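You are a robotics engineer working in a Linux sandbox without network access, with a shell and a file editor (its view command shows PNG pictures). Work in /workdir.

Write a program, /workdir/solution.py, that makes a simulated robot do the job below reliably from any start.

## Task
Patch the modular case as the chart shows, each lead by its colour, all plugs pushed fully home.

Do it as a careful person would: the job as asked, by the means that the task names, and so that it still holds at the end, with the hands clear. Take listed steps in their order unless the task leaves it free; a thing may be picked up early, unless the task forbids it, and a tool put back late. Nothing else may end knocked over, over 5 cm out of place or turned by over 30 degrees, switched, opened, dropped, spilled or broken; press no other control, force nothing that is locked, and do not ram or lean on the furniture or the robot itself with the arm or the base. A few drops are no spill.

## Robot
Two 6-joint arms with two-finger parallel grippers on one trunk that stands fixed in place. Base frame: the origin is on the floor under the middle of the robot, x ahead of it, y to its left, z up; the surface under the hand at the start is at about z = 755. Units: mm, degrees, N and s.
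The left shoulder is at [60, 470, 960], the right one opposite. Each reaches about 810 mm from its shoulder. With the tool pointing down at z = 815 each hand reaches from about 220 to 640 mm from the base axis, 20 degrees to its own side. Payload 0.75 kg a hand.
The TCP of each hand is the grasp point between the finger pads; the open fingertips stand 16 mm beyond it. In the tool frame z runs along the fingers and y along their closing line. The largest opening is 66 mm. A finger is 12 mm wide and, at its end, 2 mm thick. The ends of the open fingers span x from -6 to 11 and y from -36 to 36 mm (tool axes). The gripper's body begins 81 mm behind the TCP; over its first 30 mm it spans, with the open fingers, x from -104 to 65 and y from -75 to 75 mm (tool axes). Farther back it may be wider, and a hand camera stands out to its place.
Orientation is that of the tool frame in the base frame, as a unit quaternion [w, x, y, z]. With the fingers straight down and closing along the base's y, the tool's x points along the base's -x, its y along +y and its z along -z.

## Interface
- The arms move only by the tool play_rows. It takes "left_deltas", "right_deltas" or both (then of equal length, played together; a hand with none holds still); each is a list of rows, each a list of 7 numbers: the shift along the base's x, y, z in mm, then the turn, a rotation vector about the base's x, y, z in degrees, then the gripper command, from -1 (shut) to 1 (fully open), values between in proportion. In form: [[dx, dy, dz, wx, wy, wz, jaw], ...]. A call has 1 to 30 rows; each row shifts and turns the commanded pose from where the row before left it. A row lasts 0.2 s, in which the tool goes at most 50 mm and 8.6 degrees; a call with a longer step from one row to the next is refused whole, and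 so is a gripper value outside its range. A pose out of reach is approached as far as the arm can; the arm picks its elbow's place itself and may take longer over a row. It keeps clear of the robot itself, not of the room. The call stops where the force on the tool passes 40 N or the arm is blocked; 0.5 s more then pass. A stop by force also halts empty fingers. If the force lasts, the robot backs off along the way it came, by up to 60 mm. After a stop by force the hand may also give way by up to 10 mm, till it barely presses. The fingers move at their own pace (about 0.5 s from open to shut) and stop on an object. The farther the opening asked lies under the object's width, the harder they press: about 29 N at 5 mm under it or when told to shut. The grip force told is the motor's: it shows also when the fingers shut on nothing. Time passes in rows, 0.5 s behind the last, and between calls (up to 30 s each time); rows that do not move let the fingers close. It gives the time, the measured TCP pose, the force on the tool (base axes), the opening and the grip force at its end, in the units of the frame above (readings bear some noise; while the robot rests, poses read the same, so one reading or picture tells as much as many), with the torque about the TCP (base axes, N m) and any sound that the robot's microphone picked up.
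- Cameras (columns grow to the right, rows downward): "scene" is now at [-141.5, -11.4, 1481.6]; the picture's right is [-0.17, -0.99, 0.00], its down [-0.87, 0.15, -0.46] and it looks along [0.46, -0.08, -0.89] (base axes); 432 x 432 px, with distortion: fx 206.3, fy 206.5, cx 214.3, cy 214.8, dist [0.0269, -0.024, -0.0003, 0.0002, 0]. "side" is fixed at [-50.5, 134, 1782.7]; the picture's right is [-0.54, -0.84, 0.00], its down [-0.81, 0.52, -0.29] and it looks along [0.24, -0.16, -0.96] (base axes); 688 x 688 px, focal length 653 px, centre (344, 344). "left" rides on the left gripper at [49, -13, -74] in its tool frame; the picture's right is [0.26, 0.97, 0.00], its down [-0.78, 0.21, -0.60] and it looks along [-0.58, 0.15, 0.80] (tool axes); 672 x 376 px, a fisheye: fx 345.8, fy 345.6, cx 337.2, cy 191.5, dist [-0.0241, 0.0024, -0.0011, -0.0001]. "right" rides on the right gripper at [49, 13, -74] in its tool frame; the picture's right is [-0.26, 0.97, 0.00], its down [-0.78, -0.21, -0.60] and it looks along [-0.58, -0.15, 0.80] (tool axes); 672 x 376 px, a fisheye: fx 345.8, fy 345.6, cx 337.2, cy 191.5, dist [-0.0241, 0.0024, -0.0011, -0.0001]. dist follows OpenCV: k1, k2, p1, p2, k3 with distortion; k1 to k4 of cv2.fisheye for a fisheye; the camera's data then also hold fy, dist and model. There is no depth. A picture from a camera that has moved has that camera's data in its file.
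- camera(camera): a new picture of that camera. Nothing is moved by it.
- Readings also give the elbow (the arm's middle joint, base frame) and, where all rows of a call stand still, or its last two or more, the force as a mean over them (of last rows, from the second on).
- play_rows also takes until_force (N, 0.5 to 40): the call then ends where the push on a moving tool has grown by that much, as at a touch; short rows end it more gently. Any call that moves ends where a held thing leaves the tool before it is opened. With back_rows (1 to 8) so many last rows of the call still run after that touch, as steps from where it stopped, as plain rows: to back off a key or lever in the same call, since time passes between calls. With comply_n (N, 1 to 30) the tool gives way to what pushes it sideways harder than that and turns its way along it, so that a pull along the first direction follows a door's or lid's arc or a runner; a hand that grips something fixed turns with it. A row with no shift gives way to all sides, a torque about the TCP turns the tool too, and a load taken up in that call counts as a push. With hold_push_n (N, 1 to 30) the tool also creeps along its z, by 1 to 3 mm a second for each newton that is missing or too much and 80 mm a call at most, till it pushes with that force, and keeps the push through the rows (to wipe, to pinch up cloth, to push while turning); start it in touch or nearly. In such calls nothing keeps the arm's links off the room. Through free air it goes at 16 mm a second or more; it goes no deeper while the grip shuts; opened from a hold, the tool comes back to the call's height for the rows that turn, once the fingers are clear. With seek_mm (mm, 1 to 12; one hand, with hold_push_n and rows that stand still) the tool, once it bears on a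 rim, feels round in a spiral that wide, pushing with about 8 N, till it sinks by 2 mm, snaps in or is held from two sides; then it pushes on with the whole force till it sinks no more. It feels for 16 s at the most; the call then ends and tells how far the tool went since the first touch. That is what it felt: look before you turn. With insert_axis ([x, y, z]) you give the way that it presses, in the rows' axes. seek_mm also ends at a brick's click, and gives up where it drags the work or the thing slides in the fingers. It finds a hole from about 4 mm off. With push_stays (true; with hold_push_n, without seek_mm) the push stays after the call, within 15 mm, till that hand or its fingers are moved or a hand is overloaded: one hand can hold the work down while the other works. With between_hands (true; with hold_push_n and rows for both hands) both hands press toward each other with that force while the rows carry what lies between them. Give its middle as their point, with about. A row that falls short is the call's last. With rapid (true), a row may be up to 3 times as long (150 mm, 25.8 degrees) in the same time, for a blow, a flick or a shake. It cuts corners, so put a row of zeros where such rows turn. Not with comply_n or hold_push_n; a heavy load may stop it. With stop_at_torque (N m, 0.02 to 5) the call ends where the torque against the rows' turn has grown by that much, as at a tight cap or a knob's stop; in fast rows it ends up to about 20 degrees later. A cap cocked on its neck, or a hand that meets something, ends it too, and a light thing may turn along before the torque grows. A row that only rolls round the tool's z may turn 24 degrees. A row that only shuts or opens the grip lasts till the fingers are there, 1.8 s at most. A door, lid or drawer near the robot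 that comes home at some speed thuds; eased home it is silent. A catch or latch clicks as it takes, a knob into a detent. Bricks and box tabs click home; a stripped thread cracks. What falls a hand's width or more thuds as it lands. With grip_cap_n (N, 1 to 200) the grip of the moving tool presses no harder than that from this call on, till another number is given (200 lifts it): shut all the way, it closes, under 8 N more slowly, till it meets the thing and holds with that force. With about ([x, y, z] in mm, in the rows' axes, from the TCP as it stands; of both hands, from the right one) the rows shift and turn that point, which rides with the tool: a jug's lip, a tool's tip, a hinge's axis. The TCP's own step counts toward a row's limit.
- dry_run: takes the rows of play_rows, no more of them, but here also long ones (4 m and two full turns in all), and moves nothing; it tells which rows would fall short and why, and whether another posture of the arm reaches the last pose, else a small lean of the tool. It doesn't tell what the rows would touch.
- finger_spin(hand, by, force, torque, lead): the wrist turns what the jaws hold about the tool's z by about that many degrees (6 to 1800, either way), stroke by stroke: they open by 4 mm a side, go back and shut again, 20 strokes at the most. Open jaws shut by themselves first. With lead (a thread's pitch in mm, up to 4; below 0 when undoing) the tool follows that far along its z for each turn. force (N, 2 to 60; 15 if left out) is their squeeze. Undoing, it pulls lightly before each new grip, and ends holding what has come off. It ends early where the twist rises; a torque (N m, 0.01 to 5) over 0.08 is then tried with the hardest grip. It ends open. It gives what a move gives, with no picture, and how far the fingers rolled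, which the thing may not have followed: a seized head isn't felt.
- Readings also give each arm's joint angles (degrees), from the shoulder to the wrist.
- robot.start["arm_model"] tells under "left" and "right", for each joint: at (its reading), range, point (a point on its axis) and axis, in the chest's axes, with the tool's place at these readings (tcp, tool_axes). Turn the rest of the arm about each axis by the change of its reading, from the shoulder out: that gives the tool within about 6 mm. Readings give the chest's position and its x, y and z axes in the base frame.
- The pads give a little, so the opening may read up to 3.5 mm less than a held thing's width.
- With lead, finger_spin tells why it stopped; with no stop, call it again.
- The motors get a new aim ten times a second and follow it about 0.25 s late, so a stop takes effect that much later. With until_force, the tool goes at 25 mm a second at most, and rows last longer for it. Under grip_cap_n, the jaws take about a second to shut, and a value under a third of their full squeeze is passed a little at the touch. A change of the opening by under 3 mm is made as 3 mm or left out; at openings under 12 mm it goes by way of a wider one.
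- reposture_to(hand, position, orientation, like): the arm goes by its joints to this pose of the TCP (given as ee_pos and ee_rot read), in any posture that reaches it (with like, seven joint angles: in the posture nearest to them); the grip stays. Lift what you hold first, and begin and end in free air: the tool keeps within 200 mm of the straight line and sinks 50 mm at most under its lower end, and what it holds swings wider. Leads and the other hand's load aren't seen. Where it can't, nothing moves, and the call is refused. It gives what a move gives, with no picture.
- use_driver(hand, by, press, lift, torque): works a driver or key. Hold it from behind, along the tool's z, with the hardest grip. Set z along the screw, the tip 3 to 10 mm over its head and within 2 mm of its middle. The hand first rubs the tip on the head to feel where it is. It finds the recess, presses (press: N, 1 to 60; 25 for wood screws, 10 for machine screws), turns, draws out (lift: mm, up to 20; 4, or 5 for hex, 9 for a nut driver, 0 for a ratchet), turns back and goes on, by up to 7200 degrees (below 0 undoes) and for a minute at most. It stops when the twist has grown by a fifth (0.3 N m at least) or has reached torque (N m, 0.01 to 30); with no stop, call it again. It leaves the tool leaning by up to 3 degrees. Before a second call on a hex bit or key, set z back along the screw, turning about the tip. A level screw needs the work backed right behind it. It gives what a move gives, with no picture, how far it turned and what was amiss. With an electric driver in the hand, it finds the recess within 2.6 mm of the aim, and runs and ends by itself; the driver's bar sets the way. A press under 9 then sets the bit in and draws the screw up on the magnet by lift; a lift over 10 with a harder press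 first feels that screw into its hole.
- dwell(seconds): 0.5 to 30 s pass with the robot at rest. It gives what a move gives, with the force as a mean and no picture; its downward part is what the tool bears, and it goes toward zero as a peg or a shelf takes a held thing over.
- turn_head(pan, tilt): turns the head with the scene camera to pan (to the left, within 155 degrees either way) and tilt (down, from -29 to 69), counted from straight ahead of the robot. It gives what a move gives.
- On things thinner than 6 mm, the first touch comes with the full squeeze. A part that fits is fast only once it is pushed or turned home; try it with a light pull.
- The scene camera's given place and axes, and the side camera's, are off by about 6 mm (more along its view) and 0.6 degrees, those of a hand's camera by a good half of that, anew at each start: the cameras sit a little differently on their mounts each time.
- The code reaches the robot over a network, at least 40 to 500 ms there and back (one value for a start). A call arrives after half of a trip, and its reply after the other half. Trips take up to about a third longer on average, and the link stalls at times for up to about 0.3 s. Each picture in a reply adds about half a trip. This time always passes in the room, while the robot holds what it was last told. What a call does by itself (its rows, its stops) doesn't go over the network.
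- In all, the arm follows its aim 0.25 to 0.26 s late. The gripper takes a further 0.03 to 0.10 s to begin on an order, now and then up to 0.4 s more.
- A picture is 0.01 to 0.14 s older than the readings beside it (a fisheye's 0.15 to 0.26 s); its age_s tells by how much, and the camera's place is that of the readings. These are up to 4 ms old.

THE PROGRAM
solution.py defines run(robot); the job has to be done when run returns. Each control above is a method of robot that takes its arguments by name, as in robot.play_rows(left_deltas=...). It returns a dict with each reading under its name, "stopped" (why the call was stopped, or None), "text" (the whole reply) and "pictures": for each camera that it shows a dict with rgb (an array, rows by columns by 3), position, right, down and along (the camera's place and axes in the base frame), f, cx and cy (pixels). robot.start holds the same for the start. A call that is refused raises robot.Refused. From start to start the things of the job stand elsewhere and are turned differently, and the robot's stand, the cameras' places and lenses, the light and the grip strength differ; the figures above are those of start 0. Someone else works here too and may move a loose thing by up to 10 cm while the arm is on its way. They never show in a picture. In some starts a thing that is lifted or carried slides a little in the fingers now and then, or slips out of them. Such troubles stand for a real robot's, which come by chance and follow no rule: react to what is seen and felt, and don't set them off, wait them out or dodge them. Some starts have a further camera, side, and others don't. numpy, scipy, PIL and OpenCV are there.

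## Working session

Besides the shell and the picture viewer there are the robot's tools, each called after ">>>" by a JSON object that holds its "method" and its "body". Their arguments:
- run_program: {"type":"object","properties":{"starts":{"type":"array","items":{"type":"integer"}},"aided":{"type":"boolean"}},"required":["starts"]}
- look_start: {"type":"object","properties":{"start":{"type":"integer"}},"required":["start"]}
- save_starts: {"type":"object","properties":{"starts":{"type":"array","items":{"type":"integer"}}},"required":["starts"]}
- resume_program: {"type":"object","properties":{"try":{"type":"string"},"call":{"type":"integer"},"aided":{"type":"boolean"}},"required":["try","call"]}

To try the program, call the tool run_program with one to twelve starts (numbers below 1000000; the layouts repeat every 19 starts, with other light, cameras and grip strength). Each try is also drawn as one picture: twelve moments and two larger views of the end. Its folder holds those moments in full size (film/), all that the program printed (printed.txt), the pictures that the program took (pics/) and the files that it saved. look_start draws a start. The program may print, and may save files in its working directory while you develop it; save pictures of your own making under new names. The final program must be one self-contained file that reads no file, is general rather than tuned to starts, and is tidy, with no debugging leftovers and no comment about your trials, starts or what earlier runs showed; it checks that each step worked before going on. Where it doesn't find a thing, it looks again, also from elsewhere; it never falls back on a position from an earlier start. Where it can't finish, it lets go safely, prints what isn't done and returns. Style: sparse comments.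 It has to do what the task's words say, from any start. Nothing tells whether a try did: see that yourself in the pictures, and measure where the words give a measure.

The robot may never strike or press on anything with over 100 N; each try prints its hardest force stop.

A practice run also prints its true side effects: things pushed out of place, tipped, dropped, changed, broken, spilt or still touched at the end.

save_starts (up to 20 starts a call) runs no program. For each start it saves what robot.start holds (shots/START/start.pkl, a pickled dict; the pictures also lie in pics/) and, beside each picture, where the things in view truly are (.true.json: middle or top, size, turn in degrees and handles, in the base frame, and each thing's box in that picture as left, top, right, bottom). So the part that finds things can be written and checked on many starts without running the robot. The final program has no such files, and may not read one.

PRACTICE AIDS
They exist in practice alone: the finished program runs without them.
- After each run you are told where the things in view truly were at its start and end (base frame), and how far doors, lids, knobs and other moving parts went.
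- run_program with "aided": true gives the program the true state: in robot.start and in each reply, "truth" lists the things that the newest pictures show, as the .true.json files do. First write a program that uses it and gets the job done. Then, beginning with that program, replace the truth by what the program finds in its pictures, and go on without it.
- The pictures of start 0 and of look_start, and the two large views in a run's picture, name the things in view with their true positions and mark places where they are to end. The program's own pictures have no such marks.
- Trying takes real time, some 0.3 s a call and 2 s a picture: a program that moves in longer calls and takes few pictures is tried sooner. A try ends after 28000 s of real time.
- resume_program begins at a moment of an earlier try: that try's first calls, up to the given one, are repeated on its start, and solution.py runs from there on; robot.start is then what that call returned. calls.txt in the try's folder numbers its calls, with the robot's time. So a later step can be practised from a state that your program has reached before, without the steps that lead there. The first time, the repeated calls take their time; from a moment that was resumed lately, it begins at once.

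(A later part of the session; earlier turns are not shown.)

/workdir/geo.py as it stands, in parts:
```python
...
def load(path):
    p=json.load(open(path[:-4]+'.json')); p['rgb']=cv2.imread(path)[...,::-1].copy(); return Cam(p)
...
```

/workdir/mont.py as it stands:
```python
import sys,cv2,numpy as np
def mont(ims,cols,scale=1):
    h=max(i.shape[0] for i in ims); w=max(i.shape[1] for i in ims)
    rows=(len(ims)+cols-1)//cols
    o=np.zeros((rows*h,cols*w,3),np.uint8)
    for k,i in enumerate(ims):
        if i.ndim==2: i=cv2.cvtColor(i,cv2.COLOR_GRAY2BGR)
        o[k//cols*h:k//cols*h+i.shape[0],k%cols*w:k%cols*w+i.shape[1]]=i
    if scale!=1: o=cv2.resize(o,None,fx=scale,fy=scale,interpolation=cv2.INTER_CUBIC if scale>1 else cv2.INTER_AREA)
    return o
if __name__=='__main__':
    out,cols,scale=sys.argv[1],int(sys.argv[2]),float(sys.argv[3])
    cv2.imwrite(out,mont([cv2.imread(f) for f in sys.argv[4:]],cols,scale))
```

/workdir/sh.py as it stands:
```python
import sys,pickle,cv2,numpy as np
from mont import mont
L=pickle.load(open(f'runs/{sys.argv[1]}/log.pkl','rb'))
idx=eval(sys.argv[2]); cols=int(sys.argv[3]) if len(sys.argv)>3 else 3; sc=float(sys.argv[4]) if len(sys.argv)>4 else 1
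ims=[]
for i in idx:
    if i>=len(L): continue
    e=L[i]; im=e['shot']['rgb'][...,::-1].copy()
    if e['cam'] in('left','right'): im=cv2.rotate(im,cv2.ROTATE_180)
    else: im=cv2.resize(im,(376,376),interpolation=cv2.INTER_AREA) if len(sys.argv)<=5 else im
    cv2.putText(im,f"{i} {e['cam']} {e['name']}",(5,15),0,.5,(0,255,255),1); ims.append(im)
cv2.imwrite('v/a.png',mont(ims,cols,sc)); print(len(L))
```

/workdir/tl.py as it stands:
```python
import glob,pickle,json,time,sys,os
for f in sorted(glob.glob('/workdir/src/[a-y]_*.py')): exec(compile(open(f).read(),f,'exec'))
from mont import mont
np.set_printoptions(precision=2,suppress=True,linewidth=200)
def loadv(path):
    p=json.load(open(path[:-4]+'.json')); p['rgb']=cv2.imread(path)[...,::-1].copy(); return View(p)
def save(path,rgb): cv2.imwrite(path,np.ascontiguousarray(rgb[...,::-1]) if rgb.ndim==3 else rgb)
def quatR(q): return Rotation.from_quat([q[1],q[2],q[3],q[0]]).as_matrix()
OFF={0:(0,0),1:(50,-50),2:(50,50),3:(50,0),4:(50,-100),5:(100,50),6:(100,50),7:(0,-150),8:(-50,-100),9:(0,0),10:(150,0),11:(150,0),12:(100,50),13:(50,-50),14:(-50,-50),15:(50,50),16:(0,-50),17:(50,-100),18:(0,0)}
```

>>> {"method": "run_program", "body": {"starts": [0,9,18], "aided": true}}

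```text
start 0: the program ran to its end; ended at 34 s after 35 calls; force stops 0; side effects: mod blue a is still touched; picture: runs/008_start0/film.png
truly, at the start (base frame, mm): red modular lead middle [273.0, 301.0, 758.0]; red modular plug middle [271.0, 194.0, 762.0], turned 57.0 degrees; red modular plug middle [307.0, 199.0, 762.0], turned -180.0 degrees; white modular lead middle [267.0, -413.0, 758.0]; white modular plug middle [254.0, -306.0, 762.0], turned 143.0 degrees; white modular plug middle [290.0, -308.0, 762.0], turned 36.0 degrees; green modular lead middle [360.0, 297.0, 758.0]; green modular plug middle [342.0, 190.0, 762.0], turned 11.0 degrees; green modular plug middle [378.0, 190.0, 762.0], turned 167.0 degrees; blue modular lead middle [336.0, -408.0, 758.0]; blue modular plug middle [328.0, -301.0, 762.0], turned 159.0 degrees; blue modular plug middle [364.0, -304.0, 762.0], turned 50.0 degrees; orange modular lead middle [434.0, 315.0, 758.0]; orange modular plug middle [416.0, 209.0, 762.0], turned 12.0 degrees; orange modular plug middle [452.0, 208.0, 762.0], turned 173.0 degrees; purple modular lead middle [434.0, -417.0, 758.0]
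truly, at the end (base frame, mm): red modular lead middle [273.0, 301.0, 758.0]; red modular plug middle [271.0, 194.0, 762.0], turned 57.0 degrees; red modular plug middle [307.0, 199.0, 762.0], turned -180.0 degrees; white modular lead middle [267.0, -413.0, 758.0]; white modular plug middle [254.0, -306.0, 762.0], turned 143.0 degrees; white modular plug middle [290.0, -308.0, 762.0], turned 36.0 degrees; green modular lead middle [360.0, 297.0, 758.0]; green modular plug middle [342.0, 190.0, 762.0], turned 11.0 degrees; green modular plug middle [378.0, 190.0, 762.0], turned 167.0 degrees; blue modular lead middle [342.0, -347.0, 843.0]; blue modular plug middle [330.0, -256.0, 844.0], turned -91.0 degrees; blue modular plug middle [380.0, -263.0, 764.0], turned 173.0 degrees; orange modular lead middle [434.0, 315.0, 758.0]; orange modular plug middle [416.0, 209.0, 762.0], turned 12.0 degrees; orange modular plug middle [452.0, 208.0, 762.0], turned 173.0 degrees; purple modular lead middle [434.0, -417.0, 758.0]
8.1 113.1 -11.7  59.7 139.1]
look right  0 [ 0.8  0.  -0.6  0.5  0.6  2.4] [ 326.  -252.7  837.8]
   T {'name': 'blue modular lead', 'centre': [332.0, -360.0, 817.0], 'corners': [[328.0, -276.0, 830.0], [312.0, -413.0, 836.0], [327.0, -417.0, 821.0], [368.0, -311.0, 767.0]]}
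   T {'name': 'blue modular plug', 'centre': [327.0, -252.0, 807.0], 'tilt': 48, 'foot_top_z': [778.0, 836.0]}
   T {'name': 'blue modular plug', 'centre': [374.0, -279.0, 763.0], 'tilt': 82, 'foot_top_z': [748.0, 777.0]}
t=30.4 right at [ 326.4 -248.3  838. ] miss=[-0.6 -2.3 -2.  -0.3  0.2 -0.6] F=[ 8.8  7.8 -3.2] w=11.8 g=28.7 q=[ 41.9  15.5 116.1  -6.8  53.7 134.8]
look right  0 [ 0.8  0.  -0.6  0.5  0.6  2.4] [ 326.4 -248.3  838. ]
   T {'name': 'blue modular lead', 'centre': [336.0, -349.0, 824.0], 'corners': [[328.0, -268.0, 831.0], [320.0, -403.0, 844.0], [335.0, -405.0, 829.0], [371.0, -300.0, 767.0]]}
   T {'name': 'blue modular plug', 'centre': [328.0, -248.0, 805.0], 'tilt': 38, 'foot_top_z': [773.0, 837.0]}
   T {'name': 'blue modular plug', 'centre': [377.0, -269.0, 763.0], 'tilt': 82, 'foot_top_z': [748.0, 777.0]}
t=31.9 right at [ 326.3 -244.6  838.6] miss=[-0.7 -2.6 -1.4 -0.1  0.4 -0.3] F=[ 9.2  7.6 -3.9] w=12.0 g=29.0 q=[ 39.3  13.2 119.1  -0.2  47.9 127.8]
look right  0 [ 0.8  0.  -0.6  0.5  0.6  2.4] [ 326.3 -244.6  838.6]
   T {'name': 'blue modular lead', 'centre': [334.0, -341.0, 827.0], 'corners': [[328.0, -261.0, 833.0], [318.0, -394.0, 848.0], [332.0, -396.0, 832.0], [370.0, -294.0, 767.0]]}
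   T {'name': 'blue modular plug', 'centre': [328.0, -244.0, 804.0], 'tilt': 31, 'foot_top_z': [771.0, 838.0]}
   T {'name': 'blue modular plug', 'centre': [378.0, -263.0, 763.0], 'tilt': 82, 'foot_top_z': [748.0, 777.0]}
look left  0 [0. 0. 0. 0. 0. 0.] [296.1 -19.1 921. ]
t=33.3 right at [ 328.2 -256.1  879. ] miss=[ 1.2 -1.1 -1.  -0.2  0.3 -0.4] F=[-1.2  0.6 -8. ] w=12.0 g=28.5 q=[ 37.8   7.4 117.9  -0.4  55.  126.5]
look right  0 [ 0.8  0.  -0.6  0.5  0.6  2.4] [ 328.2 -256.1  879. ]
look left  0 [0. 0. 0. 0. 0. 0.] [296.1 -19.1 921. ]
   T {'name': 'blue modular lead', 'centre': [342.0, -347.0, 843.0], 'corners': [[330.0, -273.0, 873.0], [331.0, -401.0, 856.0], [340.0, -402.0, 841.0], [373.0, -295.0, 771.0]]}
   T {'name': 'blue modular plug', 'centre': [330.0, -256.0, 844.0], 'tilt': 30, 'foot_top_z': [810.0, 878.0]}
   T {'name': 'blue modular plug', 'centre': [380.0, -263.0, 764.0], 'tilt': 79, 'foot_top_z': [748.0, 780.0]}
wall 64.95881223678589 1798944579.7370095

start 9: the program ran to its end; ended at 60 s after 49 calls; force stops 0; side effects: mod blue lead is still touched; picture: runs/008_start9/film.png
truly, at the start (base frame, mm): red modular lead middle [291.0, 331.0, 758.0]; red modular plug middle [258.0, 229.0, 762.0], turned 45.0 degrees; red modular plug middle [293.0, 223.0, 762.0], turned 163.0 degrees; white modular lead middle [287.0, -377.0, 758.0]; white modular plug middle [258.0, -273.0, 762.0], turned 152.0 degrees; white modular plug middle [294.0, -270.0, 762.0], turned 45.0 degrees; green modular lead middle [363.0, 306.0, 758.0]; green modular plug middle [344.0, 200.0, 762.0], turned 12.0 degrees; green modular plug middle [380.0, 199.0, 762.0], turned 166.0 degrees; blue modular lead middle [353.0, -422.0, 758.0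]; blue modular plug middle [340.0, -315.0, 762.0], turned 162.0 degrees; blue modular plug middle [376.0, -317.0, 762.0], turned 52.0 degrees; orange modular lead middle [434.0, 315.0, 758.0]; orange modular plug middle [416.0, 209.0, 762.0], turned 12.0 degrees; orange modular plug middle [452.0, 208.0, 762.0], turned 173.0 degrees; purple modular lead middle [434.0, -417.0, 758.0]
truly, at the end (base frame, mm): red modular lead middle [291.0, 331.0, 758.0]; red modular plug middle [258.0, 229.0, 762.0], turned 45.0 degrees; red modular plug middle [293.0, 223.0, 762.0], turned 163.0 degrees; white modular lead middle [287.0, -377.0, 758.0]; white modular plug middle [258.0, -273.0, 762.0], turned 152.0 degrees; white modular plug middle [294.0, -270.0, 762.0], turned 45.0 degrees; green modular lead middle [363.0, 306.0, 758.0]; green modular plug middle [344.0, 200.0, 762.0], turned 12.0 degrees; green modular plug middle [380.0, 199.0, 762.0], turned 166.0 degrees; blue modular lead middle [306.0, -367.0, 1037.0]; blue modular plug middle [374.0, -332.0, 1032.0], turned 112.0 degrees; blue modular plug middle [302.0, -368.0, 880.0], turned 119.0 degrees; orange modular lead middle [434.0, 315.0, 758.0]; orange modular plug middle [416.0, 209.0, 762.0], turned 12.0 degrees; orange modular plug middle [452.0, 208.0, 762.0], turned 173.0 degrees; purple modular lead middle [434.0, -417.0, 758.0]
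r plug', 'centre': [299.0, -368.0, 879.0], 'tilt': 3, 'foot_top_z': [843.0, 914.0]}
45.6
   T {'name': 'blue modular lead', 'centre': [308.0, -368.0, 1036.0], 'corners': [[365.0, -339.0, 1062.0], [277.0, -385.0, 1050.0], [277.0, -385.0, 1050.0], [365.0, -339.0, 1062.0]]}
   T {'name': 'blue modular plug', 'centre': [375.0, -332.0, 1031.0], 'tilt': 21, 'foot_top_z': [995.0, 1067.0]}
   T {'name': 'blue modular plug', 'centre': [306.0, -372.0, 879.0], 'tilt': 3, 'foot_top_z': [844.0, 914.0]}
49.6
   T {'name': 'blue modular lead', 'centre': [307.0, -368.0, 1036.0], 'corners': [[365.0, -338.0, 1062.0], [277.0, -385.0, 1050.0], [277.0, -385.0, 1050.0], [365.0, -338.0, 1062.0]]}
   T {'name': 'blue modular plug', 'centre': [375.0, -332.0, 1031.0], 'tilt': 21, 'foot_top_z': [995.0, 1067.0]}
   T {'name': 'blue modular plug', 'centre': [304.0, -370.0, 879.0], 'tilt': 3, 'foot_top_z': [843.0, 914.0]}
   >> ['right hand out of reach, approached as far as the arm can: row 1 (row 1: joint 6 at its end (1 is at the shoulder); short by 7.0 mm and 6.0 degrees)']
t=54.4 right at [ 324.8 -352.6 1121.3] miss=[  24.8 -152.6  -28.7  -36.1  -60.6  106.2] F=[-3.6 -1.1 -9. ] w=2.5 g=27.9 q=[ 24.1 -11.9  91.3  -0.1 101.  175.3]
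54.4
   T {'name': 'blue modular lead', 'centre': [306.0, -367.0, 1037.0], 'corners': [[364.0, -339.0, 1063.0], [276.0, -384.0, 1052.0], [276.0, -384.0, 1052.0], [364.0, -339.0, 1063.0]]}
   T {'name': 'blue modular plug', 'centre': [374.0, -332.0, 1032.0], 'tilt': 21, 'foot_top_z': [996.0, 1068.0]}
   T {'name': 'blue modular plug', 'centre': [301.0, -368.0, 880.0], 'tilt': 3, 'foot_top_z': [845.0, 916.0]}
56.3
   T {'name': 'blue modular lead', 'centre': [306.0, -367.0, 1037.0], 'corners': [[364.0, -339.0, 1063.0], [276.0, -384.0, 1052.0], [276.0, -384.0, 1052.0], [364.0, -339.0, 1063.0]]}
   T {'name': 'blue modular plug', 'centre': [374.0, -332.0, 1032.0], 'tilt': 21, 'foot_top_z': [997.0, 1068.0]}
   T {'name': 'blue modular plug', 'centre': [302.0, -368.0, 880.0], 'tilt': 3, 'foot_top_z': [845.0, 916.0]}
58.2
   T {'name': 'blue modular lead', 'centre': [306.0, -367.0, 1037.0], 'corners': [[364.0, -339.0, 1063.0], [276.0, -384.0, 1052.0], [276.0, -384.0, 1052.0], [364.0, -339.0, 1063.0]]}
   T {'name': 'blue modular plug', 'centre': [374.0, -332.0, 1032.0], 'tilt': 21, 'foot_top_z': [997.0, 1068.0]}
   T {'name': 'blue modular plug', 'centre': [302.0, -368.0, 880.0], 'tilt': 3, 'foot_top_z': [845.0, 916.0]}
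wall 113.22297072410583 1798944628.073178

start 18: the program ran to its end; ended at 46 s after 44 calls; force stops 0; side effects: none; picture: runs/008_start18/film.png
truly, at the start (base frame, mm): red modular lead middle [297.0, 302.0, 758.0]; red modular plug middle [257.0, 202.0, 762.0], turned 131.0 degrees; red modular plug middle [292.0, 194.0, 762.0], turned 159.0 degrees; white modular lead middle [250.0, -403.0, 758.0]; white modular plug middle [251.0, -295.0, 762.0], turned 146.0 degrees; white modular plug middle [286.0, -302.0, 762.0], turned 17.0 degrees; green modular lead middle [360.0, 297.0, 758.0]; green modular plug middle [342.0, 190.0, 762.0], turned 11.0 degrees; green modular plug middle [378.0, 190.0, 762.0], turned 167.0 degrees; blue modular lead middle [347.0, -389.0, 758.0]; blue modular plug middle [334.0, -282.0, 762.0], turned 160.0 degrees; blue modular plug middle [370.0, -283.0, 762.0], turned 20.0 degrees; orange modular lead middle [434.0, 315.0, 758.0]; orange modular plug middle [416.0, 209.0, 762.0], turned 12.0 degrees; orange modular plug middle [452.0, 208.0, 762.0], turned 173.0 degrees; purple modular lead middle [434.0, -417.0, 758.0]
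truly, at the end (base frame, mm): red modular lead middle [297.0, 302.0, 758.0]; red modular plug middle [257.0, 202.0, 762.0], turned 131.0 degrees; red modular plug middle [292.0, 194.0, 762.0], turned 159.0 degrees; white modular lead middle [250.0, -403.0, 758.0]; white modular plug middle [251.0, -295.0, 762.0], turned 146.0 degrees; white modular plug middle [286.0, -302.0, 762.0], turned 17.0 degrees; green modular lead middle [360.0, 297.0, 758.0]; green modular plug middle [342.0, 190.0, 762.0], turned 11.0 degrees; green modular plug middle [378.0, 190.0, 762.0], turned 167.0 degrees; blue modular lead middle [347.0, -389.0, 758.0]; blue modular plug middle [334.0, -282.0, 762.0], turned 160.0 degrees; blue modular plug middle [370.0, -283.0, 762.0], turned 20.0 degrees; orange modular lead middle [434.0, 315.0, 758.0]; orange modular plug middle [416.0, 209.0, 762.0], turned 12.0 degrees; orange modular plug middle [452.0, 208.0, 762.0], turned 173.0 degrees; purple modular lead middle [434.0, -417.0, 758.0]
762.0], [332.0, -446.0, 757.0], [359.0, -448.0, 757.0], [369.0, -316.0, 762.0]]}
   T {'name': 'blue modular plug', 'centre': [334.0, -282.0, 762.0], 'tilt': 90, 'foot_top_z': [755.0, 769.0]}
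   T {'name': 'blue modular plug', 'centre': [370.0, -283.0, 762.0], 'tilt': 90, 'foot_top_z': [755.0, 769.0]}
t=41.0 right at [ 313.2  -62.6 1035.5] miss=[-0.1 -0.4  0.6  0.1 -0.1 -0. ] F=[11.6 25.1  8.5] w=0.0 g=26.0 q=[ 63.8  38.2  37.4  -9.8 117.6 152.7]
look right  0 [-2.2  0.5  0.2  0.5 -0.6 -4.7] [ 313.2  -62.6 1035.5]
   T {'name': 'blue modular lead', 'centre': [347.0, -389.0, 758.0], 'corners': [[333.0, -315.0, 762.0], [332.0, -446.0, 757.0], [359.0, -448.0, 757.0], [369.0, -316.0, 762.0]]}
   T {'name': 'blue modular plug', 'centre': [334.0, -282.0, 762.0], 'tilt': 90, 'foot_top_z': [755.0, 769.0]}
   T {'name': 'blue modular plug', 'centre': [370.0, -283.0, 762.0], 'tilt': 90, 'foot_top_z': [755.0, 769.0]}
t=42.4 right at [ 312.5  -63.5 1026.2] miss=[-0.7 -0.9 -1.3  0.   0.   0.1] F=[11.8 25.6  8.6] w=0.0 g=25.8 q=[ 63.8  37.   41.4  -9.6 114.9 153. ]
look right  0 [-2.2  0.5  0.2  0.5 -0.6 -4.7] [ 312.5  -63.5 1026.2]
   T {'name': 'blue modular lead', 'centre': [347.0, -389.0, 758.0], 'corners': [[333.0, -315.0, 762.0], [332.0, -446.0, 757.0], [359.0, -448.0, 757.0], [369.0, -316.0, 762.0]]}
   T {'name': 'blue modular plug', 'centre': [334.0, -282.0, 762.0], 'tilt': 90, 'foot_top_z': [755.0, 769.0]}
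   T {'name': 'blue modular plug', 'centre': [370.0, -283.0, 762.0], 'tilt': 90, 'foot_top_z': [755.0, 769.0]}
jaw right 40.0 0.0
look right  0 [-2.2  0.5  0.2  0.5 -0.6 -4.7] [ 312.2  -63.4 1026.1]
   >> ['right hand out of reach, approached as far as the arm can: row 4 (row 4: joint 5 at its end (1 is at the shoulder); short by 4.0 mm and 0.0 degrees)']
t=45.6 right at [ 313.1  -65.5 1066.5] miss=[ 0.8 -2.1 -9.6  0.2 -0.6  0. ] F=[-10.4 -21.3 -10.5] w=40.0 g=0.0 q=[ 63.8  41.2  25.7 -11.1 125.8 150.7]
look right  12 [-1.3 -2.1  5.  -1.  -2.6 -3.8] [ 308.7  -68.7 1067.9]
look left  0 [0. 0. 0. 0. 0. 0.] [296.7 -16.8 921.5]
   T {'name': 'blue modular lead', 'centre': [347.0, -389.0, 758.0], 'corners': [[333.0, -315.0, 762.0], [332.0, -446.0, 757.0], [359.0, -448.0, 757.0], [369.0, -316.0, 762.0]]}
   T {'name': 'blue modular plug', 'centre': [334.0, -282.0, 762.0], 'tilt': 90, 'foot_top_z': [755.0, 769.0]}
   T {'name': 'blue modular plug', 'centre': [370.0, -283.0, 762.0], 'tilt': 90, 'foot_top_z': [755.0, 769.0]}
wall 58.14211344718933 1798944573.4238684
```

```bash
cd /workdir; grep -H wall runs/0{08,09,10}*/printed.txt
```

```text
runs/008_start0/printed.txt:wall start 1798944514.7781959
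runs/008_start0/printed.txt:wall 64.95881223678589 1798944579.7370095
runs/008_start18/printed.txt:wall start 1798944515.2817523
runs/008_start18/printed.txt:wall 58.14211344718933 1798944573.4238684
runs/008_start9/printed.txt:wall start 1798944514.850205
runs/008_start9/printed.txt:wall 113.22297072410583 1798944628.073178grep: runs/009*/printed.txt: No such file or directory
grep: runs/010*/printed.txt: No such file or directory
```

```bash
cd /workdir && python3 sh.py 008_start0 "[4,5,6,7,9,10,12,13,14]" 3 0.9; grep -v "lead'" runs/008_start0/printed.txt | cut -c1-200; echo; grep -v "lead'" runs/008_start9/printed.txt | cut -c1-200 | tail -52; cp v/a.png v/b.png;  python3 sh.py 008_start18 "[3,4,5]" 3 0.9; head -30 runs/008_start18/printed.txt | cut -c1-200
```

```text
16
wall start 1798944514.7781959
t=1.4 left at [ 299.7  251.4 1001.9] miss=[-0.3  1.4  1.9 -0.2 -0.1 -0.2] F=[ 7.7 -9.6  3.3] w=66.0 g=0.0 q=[ 42.3  -5.6 107.6   0.1  77.7  42. ]
t=1.4 right at [289.7 -61.9 968.8] miss=[-0.3 -1.9 -1.2 -0.   0.5 -0.2] F=[1.2 2.5 4.3] w=66.0 g=0.1 q=[59.1 25.9 70.9  3.6 87.3 38.9]
t=2.1 right at [289.8 -59.5 949.5] miss=[-0.2  0.5 -0.5 -0.5 -0.2  0.5] F=[2.8 1.3 4.8] w=66.0 g=0.1 q=[59.6 27.1 72.8  2.8 84.3 38.7]
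t=3.5 right at [ 290.1 -129.8  948.9] miss=[ 0.1  0.2 -1.1  0.4  0.3 -0.2] F=[ 8.5 12.4  1.2] w=66.0 g=0.0 q=[54.3 15.4 91.2  3.4 77.5 33.6]
t=5.0 right at [286.2 -11.9 947.6] miss=[-3.8 -1.9 -2.4  0.   0.1  0.1] F=[ -9.  -15.8  -4.2] w=66.0 g=0.1 q=[62.4 36.  58.   3.5 89.7 42.1]
learn 3 42
t=8.8 right at [ 301.7 -151.   884.3] miss=[ 1.7 -1.   4.3  0.   0.1  0. ] F=[ 7.5 11.9 -2.5] w=26.0 g=0.1 q=[ 54.9  11.1 111.5  -5.4  48.5  28.1]
t=8.8 left at [296.6 -18.2 920.8] miss=[-3.4  1.8 -9.2  0.7  1.3 -0.2] F=[-6.6 11.   1.2] w=66.0 g=0.1 q=[ 58.4  19.6 102.2  44.9  22.7 -58. ]
look right  28 [ 0.8  0.  -0.6  0.5  0.6  2.4] [ 297.  -145.9  886.6]
t=13.8 right at [ 325.3 -321.3  865.6] miss=[-1.7  2.7  5.6 -2.1  0.1 -0.6] F=[11.2  3.4 -2.9] w=26.0 g=0.0 q=[ 17.9  -1.  134.7  24.4  41.3  93.9]
t=14.9 right at [ 324.9 -316.3  798.6] miss=[-2.1 -2.3 -1.4 -0.1  0.3  0.1] F=[ 3.7 -0.6  6.2] w=26.0 g=0.1 q=[ 17.5  11.3 137.8  39.3  28.9  76.2]
look right above 0 [ 0.8  0.  -0.6  0.5  0.6  2.4] [ 324.9 -316.3  798.6]
t=16.0 right at [ 329.4 -313.7  783.5] miss=[ 2.4  0.3  0.5  0.1 -0.3 -0.1] F=[-7.9 -3.6  5.5] w=26.0 g=0.1 q=[ 17.7  14.7 137.5  44.   26.   71.3]
   >> ["stopped in row 4 (right hand): the force on the tool changed by as much as was asked; the commanded pose now lies on the row's line, as far along as the tool got"]
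t=17.5 right at [ 326. -314.  778.] miss=[-1.  0. 14.  0.  0. -0.] F=[-5.8 -0.8 -3.3] w=26.0 g=0.0 q=[ 17.8  15.6 137.9  45.5  25.3  69.7]
t=18.3 right at [ 325.9 -314.3  780.4] miss=[-0.  -0.3  0.9 -0.1  0.2 -0. ] F=[-1.5 -0.7 -9.3] w=26.0 g=0.0 q=[ 17.8  15.1 137.8  44.1  25.9  71.1]
jaw right 12.1 29.2
look right held 0 [ 0.8  0.  -0.6  0.5  0.6  2.4] [ 325.9 -314.5  780.5]
   T {'name': 'blue modular plug', 'centre': [329.0, -301.0, 762.0], 'tilt': 90, 'foot_top_z': [755.0, 770.0]}
   T {'name': 'blue modular plug', 'centre': [364.0, -304.0, 762.0], 'tilt': 90, 'foot_top_z': [755.0, 769.0]}
t=21.1 right at [ 331.8 -318.3  831.6] miss=[ 4.8  1.7  1.6  0.1 -0.5 -0.3] F=[-0.6  1.  -9.4] w=12.1 g=29.1 q=[ 16.7   5.6 136.2  33.   34.3  83.3]
t=23.5 right at [ 327.2 -272.7  834.2] miss=[ 0.2 -0.7 -1.8 -0.3  0.1  0.8] F=[-7.4 -8.4  2.1] w=12.1 g=28.7 q=[ 47.4  24.3 108.6 -21.3  71.5 145.7]
look right  0 [ 0.8  0.  -0.6  0.5  0.6  2.4] [ 327.2 -272.7  834.2]
look left  0 [0. 0. 0. 0. 0. 0.] [296.1 -19.1 921. ]
   T {'name': 'blue modular plug', 'centre': [328.0, -277.0, 804.0], 'tilt': 41, 'foot_top_z': [773.0, 836.0]}
   T {'name': 'blue modular plug', 'centre': [373.0, -289.0, 763.0], 'tilt': 82, 'foot_top_z': [748.0, 777.0]}
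t=25.6 right at [ 326.3 -257.7  839.2] miss=[-0.7  0.3 -0.8 -0.2  0.4 -0.2] F=[-6.4 -8.3  1.4] w=12.1 g=28.9 q=[ 48.6  25.4 105.3 -19.9  74.2 146.4]
look right  0 [ 0.8  0.  -0.6  0.5  0.6  2.4] [ 326.3 -257.7  839.2]
   T {'name': 'blue modular plug', 'centre': [327.0, -262.0, 809.0], 'tilt': 41, 'foot_top_z': [778.0, 840.0]}
   T {'name': 'blue modular plug', 'centre': [375.0, -279.0, 763.0], 'tilt': 82, 'foot_top_z': [748.0, 777.0]}
t=27.2 right at [ 326.3 -255.2  838. ] miss=[-0.7 -1.2 -2.  -0.2  0.1 -0.1] F=[ 8.2  9.1 -5.4] w=12.1 g=28.8 q=[ 46.6  21.5 109.3 -16.4  66.7 143.5]
look right  0 [ 0.8  0.  -0.6  0.5  0.6  2.4] [ 326.3 -255.2  838. ]
   T {'name': 'blue modular plug', 'centre': [327.0, -255.0, 809.0], 'tilt': 49, 'foot_top_z': [780.0, 837.0]}
   T {'name': 'blue modular plug', 'centre': [374.0, -279.0, 763.0], 'tilt': 82, 'foot_top_z': [748.0, 777.0]}
t=28.9 right at [ 326.  -252.7  837.8] miss=[-1.  -2.7 -2.2 -0.3  0.3 -0.1] F=[ 8.3  7.2 -3.1] w=12.0 g=28.7 q=[ 44.1  18.1 113.1 -11.7  59.7 139.1]
look right  0 [ 0.8  0.  -0.6  0.5  0.6  2.4] [ 326.  -252.7  837.8]
   T {'name': 'blue modular plug', 'centre': [327.0, -252.0, 807.0], 'tilt': 48, 'foot_top_z': [778.0, 836.0]}
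   T {'name': 'blue modular plug', 'centre': [374.0, -279.0, 763.0], 'tilt': 82, 'foot_top_z': [748.0, 777.0]}
t=30.4 right at [ 326.4 -248.3  838. ] miss=[-0.6 -2.3 -2.  -0.3  0.2 -0.6] F=[ 8.8  7.8 -3.2] w=11.8 g=28.7 q=[ 41.9  15.5 116.1  -6.8  53.7 134.8]
look right  0 [ 0.8  0.  -0.6  0.5  0.6  2.4] [ 326.4 -248.3  838. ]
   T {'name': 'blue modular plug', 'centre': [328.0, -248.0, 805.0], 'tilt': 38, 'foot_top_z': [773.0, 837.0]}
   T {'name': 'blue modular plug', 'centre': [377.0, -269.0, 763.0], 'tilt': 82, 'foot_top_z': [748.0, 777.0]}
t=31.9 right at [ 326.3 -244.6  838.6] miss=[-0.7 -2.6 -1.4 -0.1  0.4 -0.3] F=[ 9.2  7.6 -3.9] w=12.0 g=29.0 q=[ 39.3  13.2 119.1  -0.2  47.9 127.8]
look right  0 [ 0.8  0.  -0.6  0.5  0.6  2.4] [ 326.3 -244.6  838.6]
   T {'name': 'blue modular plug', 'centre': [328.0, -244.0, 804.0], 'tilt': 31, 'foot_top_z': [771.0, 838.0]}
   T {'name': 'blue modular plug', 'centre': [378.0, -263.0, 763.0], 'tilt': 82, 'foot_top_z': [748.0, 777.0]}
look left  0 [0. 0. 0. 0. 0. 0.] [296.1 -19.1 921. ]
t=33.3 right at [ 328.2 -256.1  879. ] miss=[ 1.2 -1.1 -1.  -0.2  0.3 -0.4] F=[-1.2  0.6 -8. ] w=12.0 g=28.5 q=[ 37.8   7.4 117.9  -0.4  55.  126.5]
look right  0 [ 0.8  0.  -0.6  0.5  0.6  2.4] [ 328.2 -256.1  879. ]
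look left  0 [0. 0. 0. 0. 0. 0.] [296.1 -19.1 921. ]
   T {'name': 'blue modular plug', 'centre': [330.0, -256.0, 844.0], 'tilt': 30, 'foot_top_z': [810.0, 878.0]}
   T {'name': 'blue modular plug', 'centre': [380.0, -263.0, 764.0], 'tilt': 79, 'foot_top_z': [748.0, 780.0]}
wall 64.95881223678589 1798944579.7370095

   T {'name': 'blue modular plug', 'centre': [376.0, -317.0, 762.0], 'tilt': 90, 'foot_top_z': [755.0, 769.0]}
t=24.9 right at [ 339.  -398.7  901.3] miss=[ 1.   1.3  1.3 -0.  -0.2 -0.3] F=[ 0.3 -1.  -7.4] w=2.5 g=27.5 q=[ 14.4  -4.6 127.4   0.   57.  106.6]
   T {'name': 'blue modular plug', 'centre': [342.0, -340.0, 818.0], 'tilt': 26, 'foot_top_z': [783.0, 853.0]}
   T {'name': 'blue modular plug', 'centre': [379.0, -327.0, 766.0], 'tilt': 76, 'foot_top_z': [750.0, 782.0]}
t=28.6 right at [ 342.2 -379.6 1097.7] miss=[ 4.2  0.4 -2.3 -0.1  0.6 -0.4] F=[-8.2 -3.7 -8. ] w=2.5 g=27.4 q=[ 17.7 -11.2  95.2   0.2  96.6 110.1]
   T {'name': 'blue modular plug', 'centre': [348.0, -329.0, 1010.0], 'tilt': 21, 'foot_top_z': [974.0, 1045.0]}
   T {'name': 'blue modular plug', 'centre': [340.0, -418.0, 861.0], 'tilt': 3, 'foot_top_z': [825.0, 896.0]}
   >> ['right hand out of reach, approached as far as the arm can: row 11 (row 11: joint 6 at its end (1 is at the shoulder); short by 4.0 mm and 6.0 degrees)']
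t=31.8 right at [ 325.6 -352.3 1119.9] miss=[ 25.6 -52.3 -30.1  -0.1   0.7 118.8] F=[-3.1 -2.6 -8.9] w=2.5 g=27.8 q=[ 24.2 -11.8  91.5  -0.4 100.7 175.3]
t=31.8 left at [298.2   5.3 962.1] miss=[ -1.8 -34.7 -57.9   6.7   1.8   5.9] F=[  6.5 -10.5  -2.1] w=65.9 g=0.0 q=[ 54.4  12.9 105.7  53.9  28.2 -70.2]
31.8
   T {'name': 'blue modular plug', 'centre': [377.0, -331.0, 1033.0], 'tilt': 22, 'foot_top_z': [997.0, 1068.0]}
   T {'name': 'blue modular plug', 'centre': [301.0, -365.0, 880.0], 'tilt': 4, 'foot_top_z': [844.0, 915.0]}
33.2
   T {'name': 'blue modular plug', 'centre': [376.0, -331.0, 1032.0], 'tilt': 22, 'foot_top_z': [996.0, 1068.0]}
   T {'name': 'blue modular plug', 'centre': [306.0, -367.0, 880.0], 'tilt': 4, 'foot_top_z': [844.0, 915.0]}
34.6
   T {'name': 'blue modular plug', 'centre': [376.0, -331.0, 1032.0], 'tilt': 22, 'foot_top_z': [996.0, 1067.0]}
   T {'name': 'blue modular plug', 'centre': [300.0, -375.0, 879.0], 'tilt': 1, 'foot_top_z': [844.0, 914.0]}
36.0
   T {'name': 'blue modular plug', 'centre': [375.0, -330.0, 1031.0], 'tilt': 21, 'foot_top_z': [996.0, 1067.0]}
   T {'name': 'blue modular plug', 'centre': [302.0, -358.0, 880.0], 'tilt': 6, 'foot_top_z': [844.0, 915.0]}
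37.5
   T {'name': 'blue modular plug', 'centre': [376.0, -332.0, 1031.0], 'tilt': 21, 'foot_top_z': [996.0, 1067.0]}
   T {'name': 'blue modular plug', 'centre': [306.0, -377.0, 879.0], 'tilt': 1, 'foot_top_z': [844.0, 914.0]}
38.9
   T {'name': 'blue modular plug', 'centre': [375.0, -331.0, 1031.0], 'tilt': 21, 'foot_top_z': [995.0, 1067.0]}
   T {'name': 'blue modular plug', 'centre': [298.0, -363.0, 879.0], 'tilt': 5, 'foot_top_z': [844.0, 915.0]}
40.3
   T {'name': 'blue modular plug', 'centre': [375.0, -332.0, 1031.0], 'tilt': 21, 'foot_top_z': [995.0, 1067.0]}
   T {'name': 'blue modular plug', 'centre': [308.0, -371.0, 879.0], 'tilt': 3, 'foot_top_z': [844.0, 915.0]}
41.8
   T {'name': 'blue modular plug', 'centre': [375.0, -331.0, 1031.0], 'tilt': 21, 'foot_top_z': [995.0, 1067.0]}
   T {'name': 'blue modular plug', 'centre': [299.0, -368.0, 879.0], 'tilt': 3, 'foot_top_z': [843.0, 914.0]}
45.6
   T {'name': 'blue modular plug', 'centre': [375.0, -332.0, 1031.0], 'tilt': 21, 'foot_top_z': [995.0, 1067.0]}
   T {'name': 'blue modular plug', 'centre': [306.0, -372.0, 879.0], 'tilt': 3, 'foot_top_z': [844.0, 914.0]}
49.6
   T {'name': 'blue modular plug', 'centre': [375.0, -332.0, 1031.0], 'tilt': 21, 'foot_top_z': [995.0, 1067.0]}
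   T {'name': 'blue modular plug', 'centre': [304.0, -370.0, 879.0], 'tilt': 3, 'foot_top_z': [843.0, 914.0]}
   >> ['right hand out of reach, approached as far as the arm can: row 1 (row 1: joint 6 at its end (1 is at the shoulder); short by 7.0 mm and 6.0 degrees)']
t=54.4 right at [ 324.8 -352.6 1121.3] miss=[  24.8 -152.6  -28.7  -36.1  -60.6  106.2] F=[-3.6 -1.1 -9. ] w=2.5 g=27.9 q=[ 24.1 -11.9  91.3  -0.1 101.  175.3]
54.4
   T {'name': 'blue modular plug', 'centre': [374.0, -332.0, 1032.0], 'tilt': 21, 'foot_top_z': [996.0, 1068.0]}
   T {'name': 'blue modular plug', 'centre': [301.0, -368.0, 880.0], 'tilt': 3, 'foot_top_z': [845.0, 916.0]}
56.3
   T {'name': 'blue modular plug', 'centre': [374.0, -332.0, 1032.0], 'tilt': 21, 'foot_top_z': [997.0, 1068.0]}
   T {'name': 'blue modular plug', 'centre': [302.0, -368.0, 880.0], 'tilt': 3, 'foot_top_z': [845.0, 916.0]}
58.2
   T {'name': 'blue modular plug', 'centre': [374.0, -332.0, 1032.0], 'tilt': 21, 'foot_top_z': [997.0, 1068.0]}
   T {'name': 'blue modular plug', 'centre': [302.0, -368.0, 880.0], 'tilt': 3, 'foot_top_z': [845.0, 916.0]}
wall 113.22297072410583 1798944628.073178
21
wall start 1798944515.2817523
t=1.6 left at [ 300.5  249.6 1004. ] miss=[ 0.5 -0.4  4.  -0.   0.1  0. ] F=[ 8.6 -9.5  3.9] w=66.0 g=0.1 q=[ 42.4  -5.1 106.7   0.1  78.5  42.4]
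t=1.6 right at [288.7 -60.5 969.4] miss=[-1.3 -0.5 -0.6  0.2  0.5 -0.1] F=[ -8.3 -14.   -3.9] w=66.0 g=0.0 q=[59.2 26.  70.8  3.7 87.2 38.9]
t=2.4 right at [289.4 -61.9 949.6] miss=[-0.6 -1.9 -0.4 -0.1 -0.1  0.3] F=[1.6 2.5 6.1] w=66.0 g=0.0 q=[59.4 26.4 73.9  3.  83.7 38.6]
t=3.9 right at [ 290.4 -128.9  950.2] miss=[ 0.4  1.1  0.2 -0.3 -0.2  0.1] F=[ 9.8 13.   1.4] w=66.0 g=0.1 q=[54.7 15.6 90.5  2.7 78.1 34. ]
t=5.5 right at [291.  -11.7 948.1] miss=[ 1.  -1.7 -1.9 -0.2  0.2  0.1] F=[ -9.4 -18.7  -3.5] w=66.0 g=0.1 q=[61.9 36.9 56.4  3.5 90.7 41.7]
learn 2 36
t=9.7 right at [ 301.4 -150.6  882.4] miss=[ 1.4 -0.6  2.4  0.2 -0.3  0.3] F=[ 7.4 11.1 -2.5] w=26.0 g=0.1 q=[ 55.1  11.1 112.   -5.8  47.6  28.3]
t=9.7 left at [296.6 -16.6 921.6] miss=[-3.4  3.4 -8.4  0.3  1.3 -0.7] F=[-6.1 11.3  2.1] w=66.0 g=0.0 q=[ 58.   19.4 102.6  47.   22.9 -60.5]
look right  25 [-2.2  0.5  0.2  0.5 -0.6 -4.7] [ 312.5 -159.4  878.2]
t=14.7 right at [ 328.  -369.1  866.1] miss=[-4.5  2.9  6.1 -1.7  0.2 -0.2] F=[ 9.2  4.7 -5. ] w=26.0 g=0.0 q=[ 23.9  -0.3 129.9  -2.5  51.2 119.7]
t=15.9 right at [ 331.3 -364.8  799. ] miss=[-1.2 -2.8 -1.   0.2  0.1 -0.4] F=[1.4 1.4 5.6] w=26.0 g=0.0 q=[ 23.3  10.7 133.   -0.1  36.2 117.7]
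look right above 0 [-2.2  0.5  0.2  0.5 -0.6 -4.7] [ 331.3 -364.8  799. ]
t=17.1 right at [ 335.  -360.1  783.2] miss=[ 2.5  1.9  0.2 -0.2  0.   0.5] F=[-8.5 -4.3  4.5] w=26.0 g=0.0 q=[ 24.1  14.3 132.2  -0.8  33.6 118.3]
   >> ["stopped in row 2 (right hand): the force on the tool changed by as much as was asked; the commanded pose now lies on the row's line, as far along as the tool got"]
t=18.4 right at [ 333.1 -359.6  781.5] miss=[ 0.6  2.4 17.5 -0.2 -0.   0.3] F=[-6.9 -2.5 -1.6] w=26.0 g=0.0 q=[ 24.3  14.3 132.6  -0.8  33.  118.6]
t=19.2 right at [ 332.2 -360.4  781.6] miss=[-0.9 -0.8 -1.4 -0.1  0.4  0. ] F=[-2.  -0.5 -8.3] w=26.0 g=0.0 q=[ 24.1  14.3 132.6  -0.3  33.3 118.3]
jaw right 0.0 26.2
look right held 0 [-2.2  0.5  0.2  0.5 -0.6 -4.7] [ 332.4 -360.4  782.1]
   T {'name': 'blue modular lead', 'centre': [347.0, -389.0, 758.0], 'corners': [[333.0, -315.0, 762.0], [332.0, -446.0, 757.0], [359.0, -448.0, 757.0], [369.0, -316.0, 762.0]]}
   T {'name': 'blue modular plug', 'centre': [334.0, -282.0, 762.0], 'tilt': 90, 'foot_top_z': [755.0, 769.0]}
   T {'name': 'blue modular plug', 'centre': [370.0, -283.0, 762.0], 'tilt': 90, 'foot_top_z': [755.0, 769.0]}
t=23.0 right at [ 333.8 -339.5  901.8] miss=[ 1.8  0.5  1.8 -0.4 -0.4  0.3] F=[ 0.6 -1.1 -7.9] w=0.0 g=26.1 q=[ 28.1  -2.5 124.1  -1.1  58.1 122.4]
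look right  0 [-2.2  0.5  0.2  0.5 -0.6 -4.7] [ 333.8 -339.5  901.8]
look left  0 [0. 0. 0. 0. 0. 0.] [296.7 -16.8 921.5]
   T {'name': 'blue modular lead', 'centre': [347.0, -389.0, 758.0], 'corners': [[333.0, -315.0, 762.0], [332.0, -446.0, 757.0], [359.0, -448.0, 757.0], [369.0, -316.0, 762.0]]}
   T {'name': 'blue modular plug', 'centre': [334.0, -282.0, 762.0], 'tilt': 90, 'foot_top_z': [755.0, 769.0]}
   T {'name': 'blue modular plug', 'centre': [370.0, -283.0, 762.0], 'tilt': 90, 'foot_top_z': [755.0, 769.0]}
t=25.6 right at [ 331.9 -225.7  931.9] miss=[ 3.9 -0.7 -3.1 -0.2  0.1 -0.2] F=[ -8.  -10.2  -2.5] w=0.0 g=25.4 q=[ 49.7  12.5  99.2 -10.8  79.7 145.2]
look right  0 [-2.2  0.5  0.2  0.5 -0.6 -4.7] [ 331.9 -225.7  931.9]
```

View /workdir/v/b.png

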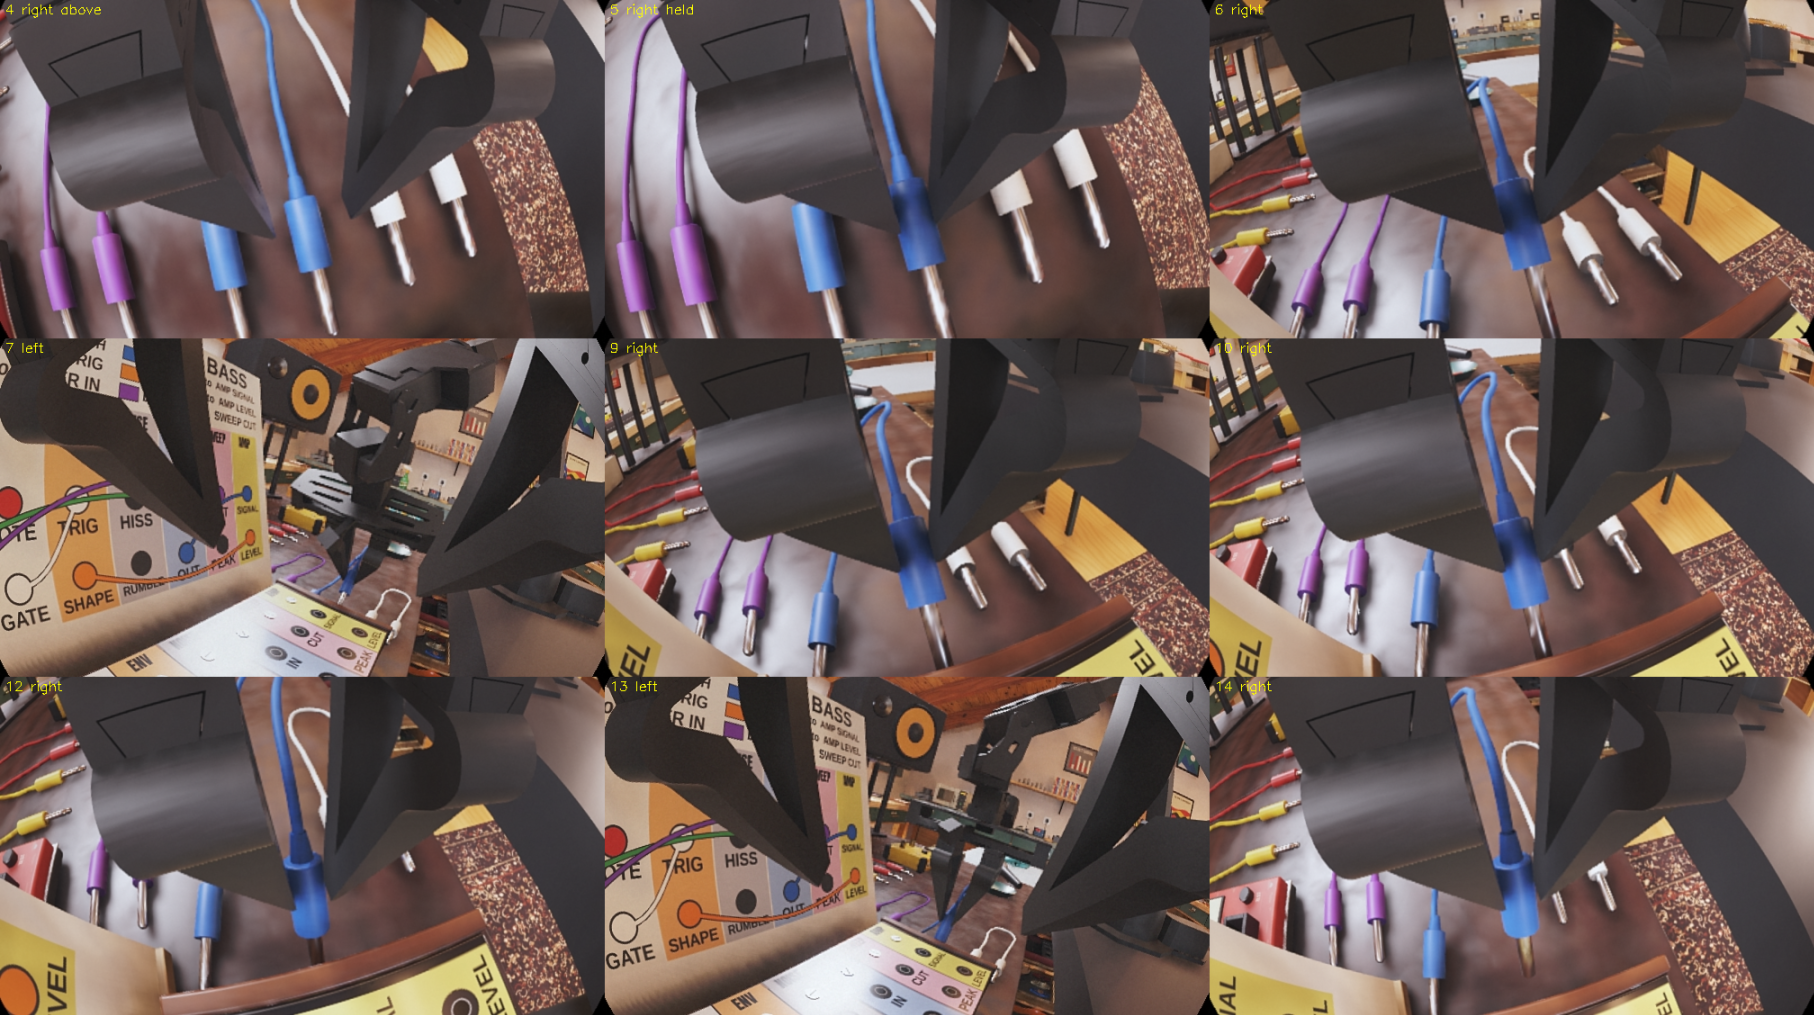

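View /workdir/v/a.png

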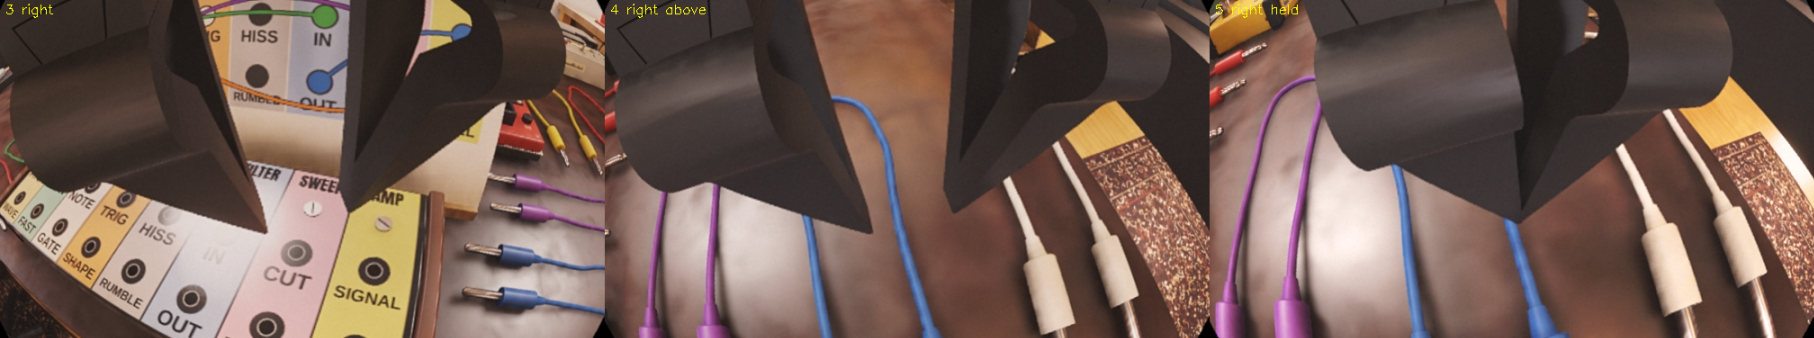

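```bash
cd /workdir && cat > t2.py <<'E'
from tl import *
def crop(run,i,box,sc):
    e=pickle.load(open(f'runs/{run}/log.pkl','rb'))[i]; im=cv2.rotate(e['shot']['rgb'][...,::-1].copy(),cv2.ROTATE_180)
    x,y,w,h=box; return cv2.resize(im[y:y+h,x:x+w],None,fx=sc,fy=sc,interpolation=cv2.INTER_CUBIC)
g=lambda im:(255*(im/255.)**.6).astype(np.uint8)
a=[g(crop('005_start0',0,(290,20,220,220),2.5)),g(crop('005_start0',3,(290,30,220,220),2.5)),g(crop('008_start0',7,(290,0,220,220),2.5))]
b=[crop('007_start0',2,(290,156,110,220),2.5),crop('007_start0',4,(290,156,110,220),2.5),crop('008_start0',14,(290,156,110,220),2.5),crop('008_start0',4,(290,156,110,220),2.5),crop('008_start0',6,(390,156,110,220),2.5),crop('008_start18',5,(500,156,110,220),2.5)]
cv2.imwrite('v/a.png',np.vstack([np.hstack(a),np.hstack(b)]))
st=pickle.load(open('shots/0/start.pkl','rb')); print(st['arm_model'])
E
python3 t2.py
```

```text
{'left': {'at': [49.59, 3.46, 0.0, 79.68, -0.03, 97.62, 49.52], 'range': [[-175.0, 175.0], [-104.0, 70.0], [0.0, 0.0], [2.0, 178.0], [-175.0, 175.0], [-105.0, 126.0], [-175.0, 175.0]], 'point': [[60.0, 470.0, -48.1], [60.0, 470.0, 0.0], [60.0, 470.0, 0.0], [110.3, 411.0, 295.9], [239.0, 259.8, 319.8], [303.3, 184.2, 331.7], [302.5, 185.3, 227.0]], 'axis': [[0.0, 0.0, -1.0], [0.7614, 0.6482, 0.0], [0.0, 0.0, 0.0], [0.7614, 0.6482, 0.0], [-0.6436, 0.756, -0.1195], [0.7614, 0.6483, 0.0006], [0.0081, -0.0104, 0.9999]], 'slides': [False, False, False, False, False, False, False], 'tcp': [301.8, 186.3, 132.0], 'tool_axes': [[-1.0, 0.0004, 0.0073], [0.0005, 0.9999, 0.0104], [-0.0073, 0.0104, -0.9999]]}, 'right': {'at': [60.52, 17.65, 0.0, 64.22, 0.06, 98.89, 60.4], 'range': [[-175.0, 175.0], [-104.0, 70.0], [0.0, 0.0], [2.0, 178.0], [-175.0, 175.0], [-105.0, 126.0], [-175.0, 175.0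]], 'point': [[60.0, -470.0, -48.0], [60.0, -470.0, 0.0], [60.0, -470.0, 0.0], [132.7, -341.4, 267.8], [230.1, -169.0, 296.1], [278.8, -82.9, 310.2], [278.0, -84.0, 205.5]], 'axis': [[0.0, 0.0, 1.0], [-0.8706, 0.4921, 0.0], [0.0, 0.0, 0.0], [-0.8706, 0.4921, 0.0], [0.4871, 0.8618, 0.1414], [-0.8706, 0.4919, 0.001], [-0.0073, -0.011, -0.9999]], 'slides': [False, False, False, False, False, False, False], 'tcp': [277.4, -85.1, 110.5], 'tool_axes': [[-1.0, -0.0015, 0.0066], [-0.0016, 0.9999, -0.011], [-0.0065, -0.011, -0.9999]]}}
```

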